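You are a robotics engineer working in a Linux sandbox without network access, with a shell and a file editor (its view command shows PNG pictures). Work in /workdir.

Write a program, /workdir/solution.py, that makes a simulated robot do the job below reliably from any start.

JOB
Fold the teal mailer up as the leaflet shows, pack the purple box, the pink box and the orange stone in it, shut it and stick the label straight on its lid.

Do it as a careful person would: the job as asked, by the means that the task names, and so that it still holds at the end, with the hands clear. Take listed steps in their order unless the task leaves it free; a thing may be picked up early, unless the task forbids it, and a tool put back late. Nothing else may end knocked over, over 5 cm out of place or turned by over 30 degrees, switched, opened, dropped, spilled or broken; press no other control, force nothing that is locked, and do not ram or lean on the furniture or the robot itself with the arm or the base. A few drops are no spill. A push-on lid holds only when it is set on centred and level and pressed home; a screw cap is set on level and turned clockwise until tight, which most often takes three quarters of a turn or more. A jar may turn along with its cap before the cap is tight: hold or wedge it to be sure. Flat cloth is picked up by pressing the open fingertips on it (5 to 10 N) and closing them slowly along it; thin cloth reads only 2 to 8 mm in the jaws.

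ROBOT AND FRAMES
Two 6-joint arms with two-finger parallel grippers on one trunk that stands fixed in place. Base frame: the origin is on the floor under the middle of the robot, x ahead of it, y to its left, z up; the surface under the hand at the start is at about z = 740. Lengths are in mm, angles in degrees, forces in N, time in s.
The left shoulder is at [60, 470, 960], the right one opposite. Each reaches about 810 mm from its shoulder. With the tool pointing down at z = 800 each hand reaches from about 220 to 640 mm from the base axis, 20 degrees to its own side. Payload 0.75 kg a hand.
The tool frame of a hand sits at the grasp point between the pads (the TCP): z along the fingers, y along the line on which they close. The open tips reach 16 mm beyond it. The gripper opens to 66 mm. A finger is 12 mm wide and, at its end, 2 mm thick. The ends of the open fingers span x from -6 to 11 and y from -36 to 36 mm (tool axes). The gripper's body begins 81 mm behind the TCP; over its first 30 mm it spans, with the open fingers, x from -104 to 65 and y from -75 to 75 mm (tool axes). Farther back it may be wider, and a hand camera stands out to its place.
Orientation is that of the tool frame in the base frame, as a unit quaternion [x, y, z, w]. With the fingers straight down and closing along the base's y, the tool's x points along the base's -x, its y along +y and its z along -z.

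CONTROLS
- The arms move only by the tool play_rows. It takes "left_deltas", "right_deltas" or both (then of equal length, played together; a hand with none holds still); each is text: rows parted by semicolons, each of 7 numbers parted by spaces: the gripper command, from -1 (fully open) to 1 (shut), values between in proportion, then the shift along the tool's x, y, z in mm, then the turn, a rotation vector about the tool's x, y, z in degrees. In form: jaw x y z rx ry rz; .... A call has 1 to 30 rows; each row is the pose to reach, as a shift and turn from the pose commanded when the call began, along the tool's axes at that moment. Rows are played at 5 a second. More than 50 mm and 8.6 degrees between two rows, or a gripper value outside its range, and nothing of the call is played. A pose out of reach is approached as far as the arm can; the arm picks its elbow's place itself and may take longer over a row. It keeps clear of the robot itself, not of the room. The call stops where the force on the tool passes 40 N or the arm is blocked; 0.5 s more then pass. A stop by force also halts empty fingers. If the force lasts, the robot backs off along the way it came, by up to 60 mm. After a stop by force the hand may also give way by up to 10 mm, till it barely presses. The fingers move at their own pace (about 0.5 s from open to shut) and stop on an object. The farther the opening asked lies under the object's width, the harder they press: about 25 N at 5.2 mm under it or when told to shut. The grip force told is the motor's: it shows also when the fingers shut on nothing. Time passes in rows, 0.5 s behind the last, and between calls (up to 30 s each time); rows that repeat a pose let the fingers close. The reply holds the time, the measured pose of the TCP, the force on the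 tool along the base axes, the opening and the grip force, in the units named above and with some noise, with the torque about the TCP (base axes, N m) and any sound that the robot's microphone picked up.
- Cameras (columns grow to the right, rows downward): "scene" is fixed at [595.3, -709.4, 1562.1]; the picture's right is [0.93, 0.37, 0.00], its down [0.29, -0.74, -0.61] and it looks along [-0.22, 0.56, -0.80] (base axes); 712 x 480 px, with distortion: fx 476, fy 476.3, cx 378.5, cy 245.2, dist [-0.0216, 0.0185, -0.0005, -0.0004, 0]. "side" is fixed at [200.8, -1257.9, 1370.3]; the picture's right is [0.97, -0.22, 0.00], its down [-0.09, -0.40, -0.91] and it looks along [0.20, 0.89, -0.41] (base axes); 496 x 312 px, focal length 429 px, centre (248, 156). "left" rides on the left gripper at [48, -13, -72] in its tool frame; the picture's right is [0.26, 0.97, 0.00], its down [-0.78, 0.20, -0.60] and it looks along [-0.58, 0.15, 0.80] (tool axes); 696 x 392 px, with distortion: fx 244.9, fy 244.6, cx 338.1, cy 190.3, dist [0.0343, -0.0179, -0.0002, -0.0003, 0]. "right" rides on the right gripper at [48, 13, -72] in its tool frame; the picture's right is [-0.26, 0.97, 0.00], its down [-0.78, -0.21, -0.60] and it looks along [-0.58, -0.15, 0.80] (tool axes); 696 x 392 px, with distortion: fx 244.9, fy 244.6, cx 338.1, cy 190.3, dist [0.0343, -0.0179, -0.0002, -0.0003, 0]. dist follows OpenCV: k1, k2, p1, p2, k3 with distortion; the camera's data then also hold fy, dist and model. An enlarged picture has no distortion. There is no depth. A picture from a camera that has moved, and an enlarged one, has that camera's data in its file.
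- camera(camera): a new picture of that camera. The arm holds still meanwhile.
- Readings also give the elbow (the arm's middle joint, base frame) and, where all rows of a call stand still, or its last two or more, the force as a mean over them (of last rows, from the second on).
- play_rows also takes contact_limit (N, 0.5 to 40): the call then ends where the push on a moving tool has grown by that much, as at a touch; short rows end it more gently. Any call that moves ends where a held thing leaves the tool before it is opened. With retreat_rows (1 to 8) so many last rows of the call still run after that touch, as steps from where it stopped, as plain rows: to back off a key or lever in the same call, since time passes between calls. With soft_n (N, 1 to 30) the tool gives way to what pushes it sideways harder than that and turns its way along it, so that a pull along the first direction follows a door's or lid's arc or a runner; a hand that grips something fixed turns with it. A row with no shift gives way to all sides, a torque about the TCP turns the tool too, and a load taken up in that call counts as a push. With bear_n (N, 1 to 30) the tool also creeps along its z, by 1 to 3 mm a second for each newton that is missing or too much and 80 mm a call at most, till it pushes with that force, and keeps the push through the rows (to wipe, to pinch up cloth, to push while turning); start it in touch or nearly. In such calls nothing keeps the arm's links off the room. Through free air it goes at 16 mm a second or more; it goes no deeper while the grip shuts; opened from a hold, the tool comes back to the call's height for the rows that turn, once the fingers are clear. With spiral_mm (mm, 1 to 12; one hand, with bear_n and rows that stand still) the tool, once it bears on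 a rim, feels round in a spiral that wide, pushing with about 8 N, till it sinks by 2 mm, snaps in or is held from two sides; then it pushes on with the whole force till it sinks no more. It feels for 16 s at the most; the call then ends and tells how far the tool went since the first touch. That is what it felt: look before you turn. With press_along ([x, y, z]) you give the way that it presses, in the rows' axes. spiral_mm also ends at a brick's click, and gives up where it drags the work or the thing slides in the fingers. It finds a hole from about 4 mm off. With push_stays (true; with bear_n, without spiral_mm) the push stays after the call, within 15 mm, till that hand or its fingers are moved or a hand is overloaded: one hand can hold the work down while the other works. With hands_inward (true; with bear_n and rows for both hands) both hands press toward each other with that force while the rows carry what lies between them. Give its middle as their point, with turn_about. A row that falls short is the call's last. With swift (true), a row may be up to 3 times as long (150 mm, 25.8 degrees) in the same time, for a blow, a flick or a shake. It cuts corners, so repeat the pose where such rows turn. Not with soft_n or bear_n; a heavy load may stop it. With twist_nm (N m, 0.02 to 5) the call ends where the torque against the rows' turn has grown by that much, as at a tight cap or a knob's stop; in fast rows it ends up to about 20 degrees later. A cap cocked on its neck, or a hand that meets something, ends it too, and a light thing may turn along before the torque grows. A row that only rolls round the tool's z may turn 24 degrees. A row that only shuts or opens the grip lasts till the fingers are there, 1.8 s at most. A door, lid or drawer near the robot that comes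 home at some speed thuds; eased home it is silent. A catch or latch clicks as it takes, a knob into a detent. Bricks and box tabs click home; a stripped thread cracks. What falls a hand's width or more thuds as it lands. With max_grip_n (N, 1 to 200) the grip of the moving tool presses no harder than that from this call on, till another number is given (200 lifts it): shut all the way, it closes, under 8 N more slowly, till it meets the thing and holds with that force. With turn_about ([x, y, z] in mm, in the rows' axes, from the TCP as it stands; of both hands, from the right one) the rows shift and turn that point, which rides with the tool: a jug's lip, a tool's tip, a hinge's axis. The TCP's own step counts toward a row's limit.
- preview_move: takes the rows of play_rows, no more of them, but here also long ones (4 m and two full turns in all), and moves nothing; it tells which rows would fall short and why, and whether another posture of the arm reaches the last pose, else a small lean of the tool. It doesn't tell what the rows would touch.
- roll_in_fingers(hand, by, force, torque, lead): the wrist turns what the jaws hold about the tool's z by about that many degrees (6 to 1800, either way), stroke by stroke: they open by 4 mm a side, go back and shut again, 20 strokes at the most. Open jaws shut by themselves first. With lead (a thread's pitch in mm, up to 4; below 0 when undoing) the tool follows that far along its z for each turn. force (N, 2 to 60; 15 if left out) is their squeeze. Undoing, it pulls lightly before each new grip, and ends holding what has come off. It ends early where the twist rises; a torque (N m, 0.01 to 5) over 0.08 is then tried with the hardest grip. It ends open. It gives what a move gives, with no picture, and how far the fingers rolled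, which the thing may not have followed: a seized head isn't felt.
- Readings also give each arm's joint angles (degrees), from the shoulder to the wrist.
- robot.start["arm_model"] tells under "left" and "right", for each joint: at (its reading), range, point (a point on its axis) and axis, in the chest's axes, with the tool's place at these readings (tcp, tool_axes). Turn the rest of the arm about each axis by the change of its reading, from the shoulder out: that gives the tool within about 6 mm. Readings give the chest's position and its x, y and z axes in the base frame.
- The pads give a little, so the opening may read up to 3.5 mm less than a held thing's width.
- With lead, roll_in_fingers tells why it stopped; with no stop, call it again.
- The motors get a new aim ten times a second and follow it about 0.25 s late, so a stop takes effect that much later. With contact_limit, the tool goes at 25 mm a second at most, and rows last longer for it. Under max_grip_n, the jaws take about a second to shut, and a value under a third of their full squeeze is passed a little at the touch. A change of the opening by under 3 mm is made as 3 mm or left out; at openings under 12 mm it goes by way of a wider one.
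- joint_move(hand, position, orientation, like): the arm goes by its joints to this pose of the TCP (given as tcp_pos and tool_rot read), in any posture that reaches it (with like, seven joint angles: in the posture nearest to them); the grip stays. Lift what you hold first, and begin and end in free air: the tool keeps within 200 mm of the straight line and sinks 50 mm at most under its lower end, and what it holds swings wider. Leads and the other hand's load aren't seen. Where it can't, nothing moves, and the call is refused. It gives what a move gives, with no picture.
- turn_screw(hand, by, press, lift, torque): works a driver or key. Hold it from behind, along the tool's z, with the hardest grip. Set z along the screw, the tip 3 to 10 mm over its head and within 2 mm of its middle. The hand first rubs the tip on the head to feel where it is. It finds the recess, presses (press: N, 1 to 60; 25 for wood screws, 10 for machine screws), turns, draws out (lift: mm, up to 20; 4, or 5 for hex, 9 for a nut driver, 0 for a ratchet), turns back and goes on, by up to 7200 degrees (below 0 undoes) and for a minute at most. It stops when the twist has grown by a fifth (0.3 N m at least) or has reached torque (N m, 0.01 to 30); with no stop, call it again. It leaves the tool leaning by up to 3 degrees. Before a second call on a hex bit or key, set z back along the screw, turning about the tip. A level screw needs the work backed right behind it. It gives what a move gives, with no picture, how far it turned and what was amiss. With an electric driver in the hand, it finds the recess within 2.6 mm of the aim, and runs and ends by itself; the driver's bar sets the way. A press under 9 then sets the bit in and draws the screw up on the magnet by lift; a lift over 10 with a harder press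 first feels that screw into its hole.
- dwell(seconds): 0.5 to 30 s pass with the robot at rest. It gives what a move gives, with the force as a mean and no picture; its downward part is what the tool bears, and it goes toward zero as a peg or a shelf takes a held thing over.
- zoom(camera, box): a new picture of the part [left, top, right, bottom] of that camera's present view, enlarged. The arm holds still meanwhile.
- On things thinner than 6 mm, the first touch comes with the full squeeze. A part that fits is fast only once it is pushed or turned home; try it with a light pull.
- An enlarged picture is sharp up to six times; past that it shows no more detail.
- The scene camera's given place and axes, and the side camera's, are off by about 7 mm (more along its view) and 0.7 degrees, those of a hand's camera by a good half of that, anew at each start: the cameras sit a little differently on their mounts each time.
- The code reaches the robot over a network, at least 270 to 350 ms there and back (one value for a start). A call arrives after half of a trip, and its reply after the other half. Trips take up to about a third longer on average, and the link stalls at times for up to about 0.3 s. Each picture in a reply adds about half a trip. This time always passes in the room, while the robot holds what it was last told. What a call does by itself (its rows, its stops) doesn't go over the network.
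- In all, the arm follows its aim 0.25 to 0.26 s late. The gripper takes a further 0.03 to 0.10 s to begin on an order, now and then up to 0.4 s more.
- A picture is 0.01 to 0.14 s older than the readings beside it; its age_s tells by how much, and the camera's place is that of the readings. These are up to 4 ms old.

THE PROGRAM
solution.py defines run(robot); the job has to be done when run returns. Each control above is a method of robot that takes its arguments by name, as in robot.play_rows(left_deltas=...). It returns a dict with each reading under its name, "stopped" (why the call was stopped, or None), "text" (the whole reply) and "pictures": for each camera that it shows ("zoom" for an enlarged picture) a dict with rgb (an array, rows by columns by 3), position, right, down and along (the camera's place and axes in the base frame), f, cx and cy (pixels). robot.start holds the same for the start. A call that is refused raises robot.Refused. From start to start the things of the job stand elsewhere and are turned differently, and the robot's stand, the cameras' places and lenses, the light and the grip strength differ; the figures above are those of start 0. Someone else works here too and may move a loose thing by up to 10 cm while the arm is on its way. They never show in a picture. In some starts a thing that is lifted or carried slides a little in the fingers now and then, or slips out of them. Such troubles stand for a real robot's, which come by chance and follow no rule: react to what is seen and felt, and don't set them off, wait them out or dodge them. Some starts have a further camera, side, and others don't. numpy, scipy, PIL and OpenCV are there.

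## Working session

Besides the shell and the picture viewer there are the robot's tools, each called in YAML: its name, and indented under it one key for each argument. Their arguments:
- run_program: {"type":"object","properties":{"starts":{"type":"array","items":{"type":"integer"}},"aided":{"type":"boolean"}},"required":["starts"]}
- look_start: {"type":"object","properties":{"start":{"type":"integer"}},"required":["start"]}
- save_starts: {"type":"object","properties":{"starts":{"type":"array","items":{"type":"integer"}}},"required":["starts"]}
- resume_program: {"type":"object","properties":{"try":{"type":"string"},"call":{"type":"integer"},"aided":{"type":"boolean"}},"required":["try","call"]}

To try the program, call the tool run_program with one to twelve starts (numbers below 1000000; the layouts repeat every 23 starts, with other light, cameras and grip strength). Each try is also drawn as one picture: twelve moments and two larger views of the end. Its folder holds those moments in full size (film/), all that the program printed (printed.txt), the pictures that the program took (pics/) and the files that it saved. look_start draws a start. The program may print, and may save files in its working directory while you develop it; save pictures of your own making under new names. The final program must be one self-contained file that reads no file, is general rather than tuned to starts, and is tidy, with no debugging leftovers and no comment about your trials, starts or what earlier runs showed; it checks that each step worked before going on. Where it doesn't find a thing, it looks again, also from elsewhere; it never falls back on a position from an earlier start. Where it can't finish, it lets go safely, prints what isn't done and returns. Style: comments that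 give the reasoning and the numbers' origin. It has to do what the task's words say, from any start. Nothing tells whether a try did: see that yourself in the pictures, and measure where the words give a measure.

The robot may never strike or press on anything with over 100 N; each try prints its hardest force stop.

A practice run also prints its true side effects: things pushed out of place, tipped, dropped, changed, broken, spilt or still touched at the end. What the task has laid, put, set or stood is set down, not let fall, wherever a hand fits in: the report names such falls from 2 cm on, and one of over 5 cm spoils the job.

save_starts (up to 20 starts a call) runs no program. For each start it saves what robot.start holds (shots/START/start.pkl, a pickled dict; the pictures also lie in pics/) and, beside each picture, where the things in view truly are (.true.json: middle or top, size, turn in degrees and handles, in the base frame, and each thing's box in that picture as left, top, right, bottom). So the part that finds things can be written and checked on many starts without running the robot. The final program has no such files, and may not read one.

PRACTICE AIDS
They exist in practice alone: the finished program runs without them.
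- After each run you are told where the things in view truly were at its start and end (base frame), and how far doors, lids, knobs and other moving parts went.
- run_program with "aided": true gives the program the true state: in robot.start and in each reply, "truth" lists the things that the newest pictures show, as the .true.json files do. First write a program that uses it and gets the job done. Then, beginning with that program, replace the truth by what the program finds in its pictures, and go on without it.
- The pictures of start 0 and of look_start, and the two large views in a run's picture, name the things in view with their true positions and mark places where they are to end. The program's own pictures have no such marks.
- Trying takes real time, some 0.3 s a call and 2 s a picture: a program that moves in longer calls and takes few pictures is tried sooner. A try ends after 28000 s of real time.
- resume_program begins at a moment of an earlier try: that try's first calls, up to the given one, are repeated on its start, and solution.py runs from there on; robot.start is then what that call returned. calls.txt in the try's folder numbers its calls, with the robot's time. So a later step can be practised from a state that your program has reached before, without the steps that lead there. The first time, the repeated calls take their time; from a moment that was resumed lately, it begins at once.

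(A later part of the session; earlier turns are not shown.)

run_program:
  starts: [108,109,110,111,112,113]

```text
start 108: the program ran to its end; ended at 1870 s after 643 calls; force stops 0; side effects: none; picture: runs/158_start108/film.png
truly, at the start (base frame, mm): teal mailer middle [411.0, 126.0, 741.0], turned -68.0 degrees; purple box middle [503.0, 396.0, 748.0], turned -157.0 degrees; teal mailer inside top [415.0, 128.0, 743.0], turned -68.0 degrees; pink box middle [421.0, -117.0, 748.0], turned -25.0 degrees; orange stone middle [579.0, -118.0, 749.0], turned 106.0 degrees; label middle [515.0, -282.0, 815.0], turned -84.0 degrees; teal mailer front wall middle [336.0, 95.0, 741.0], turned to -0.0 degrees (shut 90.0, open 0.0); teal mailer left front ear middle [294.0, 200.0, 741.0], turned to -0.0 degrees (shut 90.0, open 0.0); teal mailer right front ear middle [380.0, -9.0, 741.0], turned to -0.0 degrees (shut 90.0, open 0.0); teal mailer left outer wall middle [364.0, 239.0, 741.0], turned to -0.0 degrees (shut 90.0, open 0.0); teal mailer left wall top middle [352.0, 269.0, 741.0], turned to 0.0 degrees (shut 90.0, open 0.0); teal mailer right inner wall middle [482.0, -47.0, 741.0], turned to 0.0 degrees (shut 90.0, open 0.0); teal mailer right wall top middle [470.0, -17.0, 741.0], turned to 0.0 degrees (shut 90.0, open 0.0); teal mailer back wall middle [486.0, 157.0, 741.0], turned to -0.0 degrees (shut 90.0, open 0.0); teal mailer left inner wall middle [340.0, 299.0, 741.0], turned to 0.0 degrees (shut 90.0, open 0.0); teal mailer right outer wall middle [458.0, 13.0, 741.0], turned to -0.0 degrees (shut 90.0, open 0.0)
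truly, at the end (base frame, mm): teal mailer middle [379.0, 24.0, 741.0], turned -90.0 degrees; purple box middle [386.0, 19.0, 751.0], turned 90.0 degrees; teal mailer inside top [383.0, 24.0, 743.0], turned -90.0 degrees; pink box middle [384.0, -12.0, 767.0], turned -1.0 degrees; orange stone middle [384.0, 53.0, 768.0], turned 92.0 degrees; label middle [376.0, 2.0, 799.0], turned -90.0 degrees; teal mailer left wall top middle [379.0, 114.0, 799.0], turned to 91.9 degrees (shut 90.0, open 0.0); label feeder middle [553.0, -278.0, 777.0], turned -83.0 degrees; teal mailer left front ear middle [349.0, 114.0, 769.0], turned to 89.4 degrees (shut 90.0, open 0.0); teal mailer left outer wall middle [379.0, 117.0, 771.0], turned to 89.5 degrees (shut 90.0, open 0.0); teal mailer left inner wall middle [379.0, 110.0, 771.0], turned to 87.4 degrees (shut 90.0, open 0.0); teal mailer left lid wing middle [380.0, 105.0, 776.0], turned to 91.2 degrees (shut 90.0, open 0.0); teal mailer left back ear middle [408.0, 114.0, 769.0], turned to 89.5 degrees (shut 90.0, open 0.0); teal mailer right wall top middle [378.0, -66.0, 799.0], turned to 92.8 degrees (shut 90.0, open 0.0); teal mailer right front ear middle [348.0, -66.0, 769.0], turned to 89.5 degrees (shut 90.0, open 0.0); teal mailer right outer wall middle [378.0, -70.0, 771.0], turned to 89.6 degrees (shut 90.0, open 0.0)
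truly, parts that move: teal mailer front wall turns from 90 (shut) to 0 (open) degrees: -0 at the start, -0 to 136.6 on the way, 89.3 at the end; teal mailer left front ear turns from 90 (shut) to 0 (open) degrees: -0 at the start, -2.9 to 172 on the way, 89.4 at the end; teal mailer right front ear turns from 90 (shut) to 0 (open) degrees: -0 at the start, -2.9 to 167 on the way, 89.5 at the end; teal mailer left outer wall turns from 90 (shut) to 0 (open) degrees: -0 at the start, -0.3 to 90.4 on the way, 89.5 at the end; teal mailer left wall top turns from 90 (shut) to 0 (open) degrees: 0 at the start, -0.7 to 98.6 on the way, 91.9 at the end; teal mailer right inner wall turns from 90 (shut) to 0 (open) degrees: 0 at the start, 0 to 106.4 on the way, 87.3 at the end; teal mailer right wall top turns from 90 (shut) to 0 (open) degrees: 0 at the start, 0 to 99.1 on the way, 92.8 at the end; teal mailer back wall turns from 90 (shut) to 0 (open) degrees: -0 at the start, -0 to 92.6 on the way, 91.1 at the end
While folding the back ear R: the back ear R has not stayed up.
While folding the front: the front has not stayed up.
The mailer is folded, packed, shut and labelled.

start 109: the program ran to its end; ended at 1720 s after 624 calls; force stops 1, the hardest at 45 N; side effects: none; picture: runs/158_start109/film.png
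truly, at the start (base frame, mm): teal mailer middle [343.0, 92.0, 741.0], turned -67.0 degrees; purple box middle [541.0, 377.0, 748.0], turned -80.0 degrees; teal mailer inside top [347.0, 94.0, 743.0], turned -67.0 degrees; pink box middle [330.0, -287.0, 748.0], turned 38.0 degrees; orange stone middle [330.0, -158.0, 749.0], turned 5.0 degrees; label middle [493.0, -103.0, 815.0], turned -88.0 degrees; teal mailer left outer wall middle [297.0, 205.0, 741.0], turned to -0.0 degrees (shut 90.0, open 0.0); teal mailer left wall top middle [284.0, 235.0, 741.0], turned to 0.0 degrees (shut 90.0, open 0.0); teal mailer left front ear middle [226.0, 166.0, 741.0], turned to -0.0 degrees (shut 90.0, open 0.0); teal mailer left back ear middle [374.0, 227.0, 741.0], turned to 0.0 degrees (shut 90.0, open 0.0); teal mailer left inner wall middle [272.0, 265.0, 741.0], turned to 0.0 degrees (shut 90.0, open 0.0); teal mailer front wall middle [268.0, 61.0, 741.0], turned to -0.0 degrees (shut 90.0, open 0.0); teal mailer back wall middle [419.0, 123.0, 741.0], turned to -0.0 degrees (shut 90.0, open 0.0); teal mailer left lid wing middle [453.0, 249.0, 741.0], turned to 0.0 degrees (shut 90.0, open 0.0); teal mailer right front ear middle [313.0, -43.0, 741.0], turned to -0.0 degrees (shut 90.0, open 0.0); teal mailer lid middle [493.0, 154.0, 741.0], turned to -0.0 degrees (shut 90.0, open 0.0)
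truly, at the end (base frame, mm): teal mailer middle [371.0, 4.0, 741.0], turned -91.0 degrees; purple box middle [378.0, 4.0, 751.0], turned -90.0 degrees; teal mailer inside top [375.0, 4.0, 743.0], turned -91.0 degrees; pink box middle [374.0, -29.0, 767.0], turned 179.0 degrees; orange stone middle [375.0, 35.0, 768.0], turned 92.0 degrees; label middle [370.0, -16.0, 799.0], turned -91.0 degrees; teal mailer right wall top middle [370.0, -86.0, 800.0], turned to 88.7 degrees (shut 90.0, open 0.0); teal mailer left wall top middle [372.0, 94.0, 800.0], turned to 89.6 degrees (shut 90.0, open 0.0); teal mailer right outer wall middle [370.0, -89.0, 771.0], turned to 89.5 degrees (shut 90.0, open 0.0); teal mailer left front ear middle [342.0, 95.0, 769.0], turned to 89.4 degrees (shut 90.0, open 0.0); teal mailer right front ear middle [340.0, -85.0, 769.0], turned to 89.4 degrees (shut 90.0, open 0.0); teal mailer left outer wall middle [372.0, 98.0, 771.0], turned to 89.5 degrees (shut 90.0, open 0.0); teal mailer right inner wall middle [370.0, -82.0, 771.0], turned to 90.6 degrees (shut 90.0, open 0.0); teal mailer right lid wing middle [371.0, -78.0, 776.0], turned to 88.9 degrees (shut 90.0, open 0.0); teal mailer left inner wall middle [372.0, 91.0, 771.0], turned to 89.7 degrees (shut 90.0, open 0.0); teal mailer left lid wing middle [373.0, 86.0, 776.0], turned to 90.4 degrees (shut 90.0, open 0.0)
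truly, parts that move: teal mailer left outer wall turns from 90 (shut) to 0 (open) degrees: -0 at the start, -0 to 90.4 on the way, 89.5 at the end; teal mailer left wall top turns from 90 (shut) to 0 (open) degrees: 0 at the start, 0 to 98.9 on the way, 89.6 at the end; teal mailer left front ear turns from 90 (shut) to 0 (open) degrees: -0 at the start, -7.2 to 171.5 on the way, 89.4 at the end; teal mailer left back ear turns from 90 (shut) to 0 (open) degrees: 0 at the start, 0 to 170.9 on the way, 89.5 at the end; teal mailer left inner wall turns from 90 (shut) to 0 (open) degrees: 0 at the start, 0 to 110.7 on the way, 89.7 at the end; teal mailer front wall turns from 90 (shut) to 0 (open) degrees: -0 at the start, -0 to 139.5 on the way, 89.3 at the end; teal mailer back wall turns from 90 (shut) to 0 (open) degrees: -0 at the start, -0.1 to 92.6 on the way, 91.1 at the end; teal mailer left lid wing turns from 90 (shut) to 0 (open) degrees: 0 at the start, 0 to 172 on the way, 90.4 at the end
While folding up a first ear: the left arm stopped short: stopped in row 2 (left hand): the force on the tool passed its limit at 45 N (the readings are from after the stop); the commanded pose is now the measured one.
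While folding the front: the front has not stayed up.
While packing the orange stone: the right arm stopped short: stopped in row 4 (right hand): the held thing left the tool; the commanded pose is now the measured one.
The mailer is folded, packed, shut and labelled.

start 110: the program ran to its end; ended at 1499 s after 529 calls; force stops 0; side effects: none; picture: runs/158_start110/film.png
truly, at the start (base frame, mm): teal mailer middle [358.0, -63.0, 741.0], turned -100.0 degrees; purple box middle [313.0, 223.0, 748.0], turned 40.0 degrees; teal mailer inside top [362.0, -64.0, 743.0], turned -100.0 degrees; pink box middle [338.0, -461.0, 748.0], turned -130.0 degrees; orange stone middle [319.0, -571.0, 749.0], turned -67.0 degrees; label middle [430.0, -477.0, 815.0], turned -97.0 degrees; teal mailer front wall middle [278.0, -49.0, 741.0], turned to -0.0 degrees (shut 90.0, open 0.0); teal mailer right front ear middle [261.0, -161.0, 741.0], turned to -0.0 degrees (shut 90.0, open 0.0); teal mailer left front ear middle [298.0, 62.0, 741.0], turned to -0.0 degrees (shut 90.0, open 0.0); teal mailer right outer wall middle [338.0, -184.0, 741.0], turned to -0.0 degrees (shut 90.0, open 0.0); teal mailer left outer wall middle [379.0, 58.0, 741.0], turned to -0.0 degrees (shut 90.0, open 0.0); teal mailer back wall middle [439.0, -76.0, 741.0], turned to -0.0 degrees (shut 90.0, open 0.0); teal mailer right wall top middle [333.0, -216.0, 741.0], turned to 0.0 degrees (shut 90.0, open 0.0); teal mailer left wall top middle [384.0, 90.0, 741.0], turned to 0.0 degrees (shut 90.0, open 0.0); teal mailer right back ear middle [419.0, -188.0, 741.0], turned to 0.0 degrees (shut 90.0, open 0.0); teal mailer left back ear middle [456.0, 35.0,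 741.0], turned to 0.0 degrees (shut 90.0, open 0.0)
truly, at the end (base frame, mm): teal mailer middle [388.0, 0.0, 741.0], turned -92.0 degrees; purple box middle [395.0, -1.0, 751.0], turned -93.0 degrees; teal mailer inside top [392.0, 0.0, 743.0], turned -92.0 degrees; pink box middle [393.0, -38.0, 767.0], turned 176.0 degrees; orange stone middle [398.0, 29.0, 768.0], turned 90.0 degrees; label middle [386.0, -18.0, 799.0], turned -92.0 degrees; label feeder middle [467.0, -481.0, 777.0], turned -96.0 degrees; teal mailer left wall top middle [392.0, 90.0, 799.0], turned to 93.9 degrees (shut 90.0, open 0.0); teal mailer right wall top middle [384.0, -90.0, 799.0], turned to 91.2 degrees (shut 90.0, open 0.0); teal mailer left front ear middle [362.0, 92.0, 769.0], turned to 89.5 degrees (shut 90.0, open 0.0); teal mailer right front ear middle [354.0, -89.0, 769.0], turned to 89.4 degrees (shut 90.0, open 0.0); teal mailer left outer wall middle [392.0, 94.0, 771.0], turned to 89.5 degrees (shut 90.0, open 0.0); teal mailer right outer wall middle [384.0, -93.0, 771.0], turned to 89.5 degrees (shut 90.0, open 0.0); teal mailer left inner wall middle [392.0, 87.0, 771.0], turned to 85.5 degrees (shut 90.0, open 0.0); teal mailer left lid wing middle [393.0, 83.0, 776.0], turned to 88.8 degrees (shut 90.0, open 0.0); teal mailer right inner wall middle [384.0, -86.0, 771.0], turned to 88.1 degrees (shut 90.0, open 0.0)
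truly, parts that move: teal mailer front wall turns from 90 (shut) to 0 (open) degrees: -0 at the start, -0 to 125.6 on the way, 89.3 at the end; teal mailer right front ear turns from 90 (shut) to 0 (open) degrees: -0 at the start, -0 to 172 on the way, 89.4 at the end; teal mailer left front ear turns from 90 (shut) to 0 (open) degrees: -0 at the start, -0 to 170.7 on the way, 89.5 at the end; teal mailer right outer wall turns from 90 (shut) to 0 (open) degrees: -0 at the start, -0.9 to 90.4 on the way, 89.5 at the end; teal mailer left outer wall turns from 90 (shut) to 0 (open) degrees: -0 at the start, -0 to 90.4 on the way, 89.5 at the end; teal mailer back wall turns from 90 (shut) to 0 (open) degrees: -0 at the start, -0.2 to 91.5 on the way, 91.1 at the end; teal mailer right wall top turns from 90 (shut) to 0 (open) degrees: 0 at the start, -1.3 to 99.1 on the way, 91.2 at the end; teal mailer left wall top turns from 90 (shut) to 0 (open) degrees: 0 at the start, 0 to 99 on the way, 93.9 at the end
While folding the front: the front has not stayed up.
The mailer is folded, packed, shut and labelled.

start 111: the program ran to its end; ended at 1547 s after 522 calls; force stops 0; side effects: none; picture: runs/158_start111/film.png
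truly, at the start (base frame, mm): teal mailer middle [365.0, 91.0, 741.0], turned -89.0 degrees; purple box middle [353.0, 401.0, 748.0], turned 27.0 degrees; teal mailer inside top [369.0, 91.0, 743.0], turned -89.0 degrees; pink box middle [457.0, -286.0, 748.0], turned 51.0 degrees; orange stone middle [309.0, -181.0, 749.0], turned 44.0 degrees; label middle [477.0, -118.0, 815.0], turned -101.0 degrees; label feeder middle [514.0, -124.0, 777.0], turned -101.0 degrees; teal mailer right inner wall middle [367.0, -96.0, 741.0], turned to 0.0 degrees (shut 90.0, open 0.0); teal mailer right wall top middle [367.0, -64.0, 741.0], turned to 0.0 degrees (shut 90.0, open 0.0); teal mailer left front ear middle [284.0, 203.0, 741.0], turned to -0.0 degrees (shut 90.0, open 0.0); teal mailer front wall middle [284.0, 90.0, 741.0], turned to -0.0 degrees (shut 90.0, open 0.0); teal mailer left outer wall middle [364.0, 213.0, 741.0], turned to -0.0 degrees (shut 90.0, open 0.0); teal mailer right outer wall middle [367.0, -32.0, 741.0], turned to -0.0 degrees (shut 90.0, open 0.0); teal mailer left wall top middle [363.0, 246.0, 741.0], turned to 0.0 degrees (shut 90.0, open 0.0); teal mailer right back ear middle [447.0, -21.0, 741.0], turned to 0.0 degrees (shut 90.0, open 0.0); teal mailer left inner wall middle [363.0, 277.0, 741.0], turned to 0.0 degrees (shut 90.0, open 0.0)
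truly, at the end (base frame, mm): teal mailer middle [357.0, 29.0, 741.0], turned -89.0 degrees; purple box middle [365.0, 27.0, 751.0], turned -89.0 degrees; teal mailer inside top [361.0, 29.0, 743.0], turned -89.0 degrees; pink box middle [363.0, -6.0, 767.0], turned 0.0 degrees; orange stone middle [364.0, 59.0, 768.0], turned -90.0 degrees; label middle [355.0, 10.0, 799.0], turned -89.0 degrees; teal mailer left wall top middle [355.0, 120.0, 800.0], turned to 88.3 degrees (shut 90.0, open 0.0); teal mailer left outer wall middle [355.0, 123.0, 771.0], turned to 89.5 degrees (shut 90.0, open 0.0); teal mailer left front ear middle [326.0, 119.0, 769.0], turned to 89.4 degrees (shut 90.0, open 0.0); teal mailer left inner wall middle [355.0, 116.0, 771.0], turned to 91.0 degrees (shut 90.0, open 0.0); teal mailer left lid wing middle [357.0, 111.0, 776.0], turned to 90.4 degrees (shut 90.0, open 0.0); teal mailer left back ear middle [384.0, 120.0, 769.0], turned to 89.5 degrees (shut 90.0, open 0.0); teal mailer right wall top middle [358.0, -61.0, 800.0], turned to 89.2 degrees (shut 90.0, open 0.0); teal mailer right outer wall middle [358.0, -64.0, 771.0], turned to 89.5 degrees (shut 90.0, open 0.0); teal mailer right front ear middle [328.0, -61.0, 769.0], turned to 89.4 degrees (shut 90.0, open 0.0); label feeder middle [514.0, -125.0, 777.0], turned -101.0 degrees
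truly, parts that move: teal mailer right inner wall turns from 90 (shut) to 0 (open) degrees: 0 at the start, 0 to 110.2 on the way, 90.1 at the end; teal mailer right wall top turns from 90 (shut) to 0 (open) degrees: 0 at the start, 0 to 98 on the way, 89.2 at the end; teal mailer left front ear turns from 90 (shut) to 0 (open) degrees: -0 at the start, -0 to 172 on the way, 89.4 at the end; teal mailer front wall turns from 90 (shut) to 0 (open) degrees: -0 at the start, -0 to 128.4 on the way, 89.3 at the end; teal mailer left outer wall turns from 90 (shut) to 0 (open) degrees: -0 at the start, -0.1 to 90.4 on the way, 89.5 at the end; teal mailer right outer wall turns from 90 (shut) to 0 (open) degrees: -0 at the start, -0.6 to 90.4 on the way, 89.5 at the end; teal mailer left wall top turns from 90 (shut) to 0 (open) degrees: 0 at the start, -1.6 to 99 on the way, 88.3 at the end; teal mailer right back ear turns from 90 (shut) to 0 (open) degrees: 0 at the start, 0 to 164.5 on the way, 89.5 at the end
The mailer is folded, packed, shut and labelled.

start 112: the program ran to its end; ended at 1733 s after 604 calls; force stops 0; side effects: none; picture: runs/158_start112/film.png
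truly, at the start (base frame, mm): teal mailer middle [345.0, 138.0, 741.0], turned 52.0 degrees; purple box middle [348.0, 383.0, 748.0], turned 129.0 degrees; teal mailer inside top [342.0, 141.0, 743.0], turned 52.0 degrees; pink box middle [371.0, -79.0, 748.0], turned -77.0 degrees; orange stone middle [351.0, -309.0, 749.0], turned -117.0 degrees; label middle [443.0, -279.0, 815.0], turned -85.0 degrees; label feeder middle [480.0, -276.0, 777.0], turned -85.0 degrees; teal mailer left front ear middle [339.0, 0.0, 741.0], turned to -0.0 degrees (shut 90.0, open 0.0); teal mailer left inner wall middle [230.0, -9.0, 741.0], turned to 0.0 degrees (shut 90.0, open 0.0); teal mailer left wall top middle [250.0, 16.0, 741.0], turned to 0.0 degrees (shut 90.0, open 0.0); teal mailer back wall middle [281.0, 188.0, 741.0], turned to -0.0 degrees (shut 90.0, open 0.0); teal mailer left outer wall middle [270.0, 41.0, 741.0], turned to -0.0 degrees (shut 90.0, open 0.0); mailer leaflet middle [667.0, -227.0, 873.0], turned -90.0 degrees; teal mailer front wall middle [409.0, 88.0, 741.0], turned to 0.0 degrees (shut 90.0, open 0.0); teal mailer left back ear middle [212.0, 98.0, 741.0], turned to 0.0 degrees (shut 90.0, open 0.0); teal mailer lid middle [218.0, 237.0, 741.0], turned to -0.0 degrees (shut 90.0, open 0.0)
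truly, at the end (base frame, mm): teal mailer middle [379.0, 1.0, 741.0], turned -89.0 degrees; purple box middle [387.0, -2.0, 751.0], turned 90.0 degrees; teal mailer inside top [383.0, 1.0, 743.0], turned -89.0 degrees; pink box middle [385.0, -37.0, 767.0], turned 0.0 degrees; orange stone middle [384.0, 29.0, 768.0], turned -90.0 degrees; label middle [379.0, -17.0, 799.0], turned -90.0 degrees; label feeder middle [476.0, -277.0, 777.0], turned -85.0 degrees; teal mailer left wall top middle [378.0, 92.0, 799.0], turned to 91.3 degrees (shut 90.0, open 0.0); teal mailer right wall top middle [380.0, -89.0, 800.0], turned to 88.6 degrees (shut 90.0, open 0.0); teal mailer left front ear middle [348.0, 91.0, 769.0], turned to 89.4 degrees (shut 90.0, open 0.0); teal mailer left outer wall middle [378.0, 95.0, 771.0], turned to 89.5 degrees (shut 90.0, open 0.0); teal mailer right front ear middle [350.0, -89.0, 769.0], turned to 89.4 degrees (shut 90.0, open 0.0); teal mailer right outer wall middle [380.0, -92.0, 771.0], turned to 89.5 degrees (shut 90.0, open 0.0); teal mailer left inner wall middle [378.0, 88.0, 771.0], turned to 88.3 degrees (shut 90.0, open 0.0); teal mailer left lid wing middle [379.0, 84.0, 776.0], turned to 88.6 degrees (shut 90.0, open 0.0); teal mailer right inner wall middle [380.0, -85.0, 771.0], turned to 90.7 degrees (shut 90.0, open 0.0)
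truly, parts that move: teal mailer left front ear turns from 90 (shut) to 0 (open) degrees: -0 at the start, -2.4 to 163.7 on the way, 89.4 at the end; teal mailer left inner wall turns from 90 (shut) to 0 (open) degrees: 0 at the start, 0 to 110.3 on the way, 88.3 at the end; teal mailer left wall top turns from 90 (shut) to 0 (open) degrees: 0 at the start, -0.1 to 99 on the way, 91.3 at the end; teal mailer back wall turns from 90 (shut) to 0 (open) degrees: -0 at the start, -0.1 to 92.6 on the way, 91.1 at the end; teal mailer left outer wall turns from 90 (shut) to 0 (open) degrees: -0 at the start, -0 to 90.4 on the way, 89.5 at the end; teal mailer front wall turns from 90 (shut) to 0 (open) degrees: 0 at the start, 0 to 136.2 on the way, 89.3 at the end; teal mailer left back ear turns from 90 (shut) to 0 (open) degrees: 0 at the start, 0 to 169.1 on the way, 89.5 at the end; teal mailer lid turns from 90 (shut) to 0 (open) degrees: -0 at the start, -1.6 to 91.5 on the way, 91.5 at the end
The mailer is folded, packed, shut and labelled.

start 113: the program ran to its end; ended at 1589 s after 579 calls; force stops 1, the hardest at 40 N; side effects: none; picture: runs/158_start113/film.png
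truly, at the start (base frame, mm): teal mailer middle [319.0, -85.0, 741.0], turned -80.0 degrees; purple box middle [374.0, 215.0, 748.0], turned 131.0 degrees; teal mailer inside top [323.0, -84.0, 743.0], turned -80.0 degrees; pink box middle [237.0, -374.0, 748.0], turned 144.0 degrees; orange stone middle [352.0, -450.0, 749.0], turned -17.0 degrees; label middle [455.0, -327.0, 815.0], turned -90.0 degrees; teal mailer left outer wall middle [298.0, 35.0, 741.0], turned to -0.0 degrees (shut 90.0, open 0.0); teal mailer left front ear middle [220.0, 12.0, 741.0], turned to -0.0 degrees (shut 90.0, open 0.0); teal mailer left wall top middle [292.0, 67.0, 741.0], turned to 0.0 degrees (shut 90.0, open 0.0); teal mailer front wall middle [239.0, -99.0, 741.0], turned to 0.0 degrees (shut 90.0, open 0.0); teal mailer left back ear middle [378.0, 40.0, 741.0], turned to 0.0 degrees (shut 90.0, open 0.0); teal mailer left inner wall middle [286.0, 99.0, 741.0], turned to 0.0 degrees (shut 90.0, open 0.0); teal mailer back wall middle [400.0, -71.0, 741.0], turned to -0.0 degrees (shut 90.0, open 0.0); teal mailer left lid wing middle [460.0, 45.0, 741.0], turned to 0.0 degrees (shut 90.0, open 0.0); label feeder middle [492.0, -327.0, 777.0], turned -90.0 degrees; teal mailer lid middle [478.0, -57.0, 741.0], turned to -0.0 degrees (shut 90.0, open 0.0)
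truly, at the end (base frame, mm): teal mailer middle [390.0, -2.0, 741.0], turned -91.0 degrees; purple box middle [397.0, -7.0, 751.0], turned 88.0 degrees; teal mailer inside top [394.0, -2.0, 743.0], turned -91.0 degrees; pink box middle [398.0, -38.0, 767.0], turned -1.0 degrees; orange stone middle [398.0, 26.0, 768.0], turned -91.0 degrees; label middle [389.0, -21.0, 799.0], turned -92.0 degrees; label feeder middle [489.0, -328.0, 777.0], turned -89.0 degrees; teal mailer right wall top middle [389.0, -93.0, 800.0], turned to 90.2 degrees (shut 90.0, open 0.0); teal mailer left wall top middle [391.0, 88.0, 800.0], turned to 89.5 degrees (shut 90.0, open 0.0); teal mailer right front ear middle [359.0, -92.0, 769.0], turned to 89.4 degrees (shut 90.0, open 0.0); teal mailer right outer wall middle [389.0, -96.0, 771.0], turned to 89.5 degrees (shut 90.0, open 0.0); teal mailer left front ear middle [361.0, 88.0, 769.0], turned to 89.4 degrees (shut 90.0, open 0.0); teal mailer right inner wall middle [389.0, -89.0, 771.0], turned to 89.1 degrees (shut 90.0, open 0.0); teal mailer right lid wing middle [390.0, -84.0, 776.0], turned to 90.2 degrees (shut 90.0, open 0.0); teal mailer left outer wall middle [391.0, 91.0, 771.0], turned to 89.5 degrees (shut 90.0, open 0.0); mailer leaflet middle [667.0, -377.0, 873.0], turned -90.0 degrees
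truly, parts that move: teal mailer left outer wall turns from 90 (shut) to 0 (open) degrees: -0 at the start, -0 to 90.4 on the way, 89.5 at the end; teal mailer left front ear turns from 90 (shut) to 0 (open) degrees: -0 at the start, -3.1 to 169.7 on the way, 89.4 at the end; teal mailer left wall top turns from 90 (shut) to 0 (open) degrees: 0 at the start, 0 to 99.1 on the way, 89.5 at the end; teal mailer front wall turns from 90 (shut) to 0 (open) degrees: 0 at the start, 0 to 136.8 on the way, 89.3 at the end; teal mailer left back ear turns from 90 (shut) to 0 (open) degrees: 0 at the start, 0 to 170.4 on the way, 89.5 at the end; teal mailer left inner wall turns from 90 (shut) to 0 (open) degrees: 0 at the start, 0 to 108.8 on the way, 89.8 at the end; teal mailer back wall turns from 90 (shut) to 0 (open) degrees: -0 at the start, -0.1 to 92.6 on the way, 91.1 at the end; teal mailer left lid wing turns from 90 (shut) to 0 (open) degrees: 0 at the start, 0 to 163.4 on the way, 88.9 at the end
While folding up a first ear: the right arm stopped short: stopped in row 5 (right hand): the force on the tool passed its limit at 40 N (the readings are from after the stop); the commanded pose is now the measured one.
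The mailer is folded, packed, shut and labelled.
```

```bash
cd /workdir; cat fin.py; python3 fin.py 158
```

```text
"""close views of the end of every try of a run"""
import sys,glob,cv2,numpy as np
ims=[]
for n in sys.argv[1:]:
  for d in sorted(glob.glob(f'/workdir/runs/{n}_*')):
    row=[]
    for f in (sorted(glob.glob(d+'/pics/*.png'))[-1], sorted(glob.glob(d+'/film/*.png'))[-1]):
        im=cv2.imread(f); b,g,r=[im[...,k].astype(float) for k in range(3)]
        m=(((0.7*g+0.3*b-r)/(g+r+30))>0.15).astype(np.uint8); m=cv2.morphologyEx(m,cv2.MORPH_CLOSE,np.ones((9,9),np.uint8))
        k,lab,st,c=cv2.connectedComponentsWithStats(m); i=1+st[1:,4].argmax(); x,y,w,h=st[i,:4]; s=int(max(w,h*4/3)*0.62); cx,cy=x+w/2,y+h/2
        M=np.array([[160/s,0,160-cx*160/s],[0,160/s,120-cy*160/s]]); row.append(cv2.warpAffine(im,M,(320,240),flags=cv2.INTER_CUBIC))
    im=np.hstack(row); cv2.putText(im,d.split('start')[-1],(4,18),0,0.6,(0,0,255),2); ims.append(im)
ims+=[ims[0]*0]*(len(ims)%2)
cv2.imwrite('/workdir/m.png',np.vstack([np.hstack(ims[k:k+2]) for k in range(0,len(ims),2)]))
```

View /workdir/m.png

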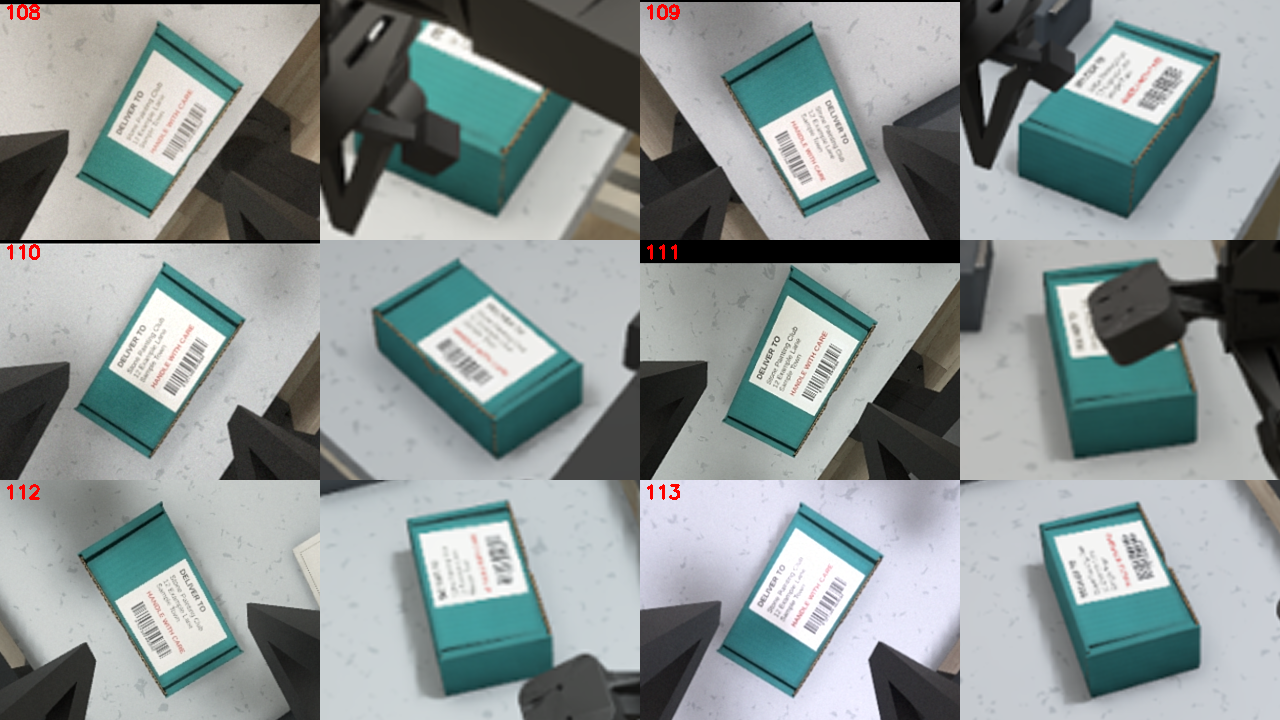

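```bash
cd /workdir && cmp solution.py cand_158.py && echo same && wc solution.py && ls runs | tail -8
```

```text
same
  2742  19348 147654 solution.py
156_start107
157_start102
158_start108
158_start109
158_start110
158_start111
158_start112
158_start113
```

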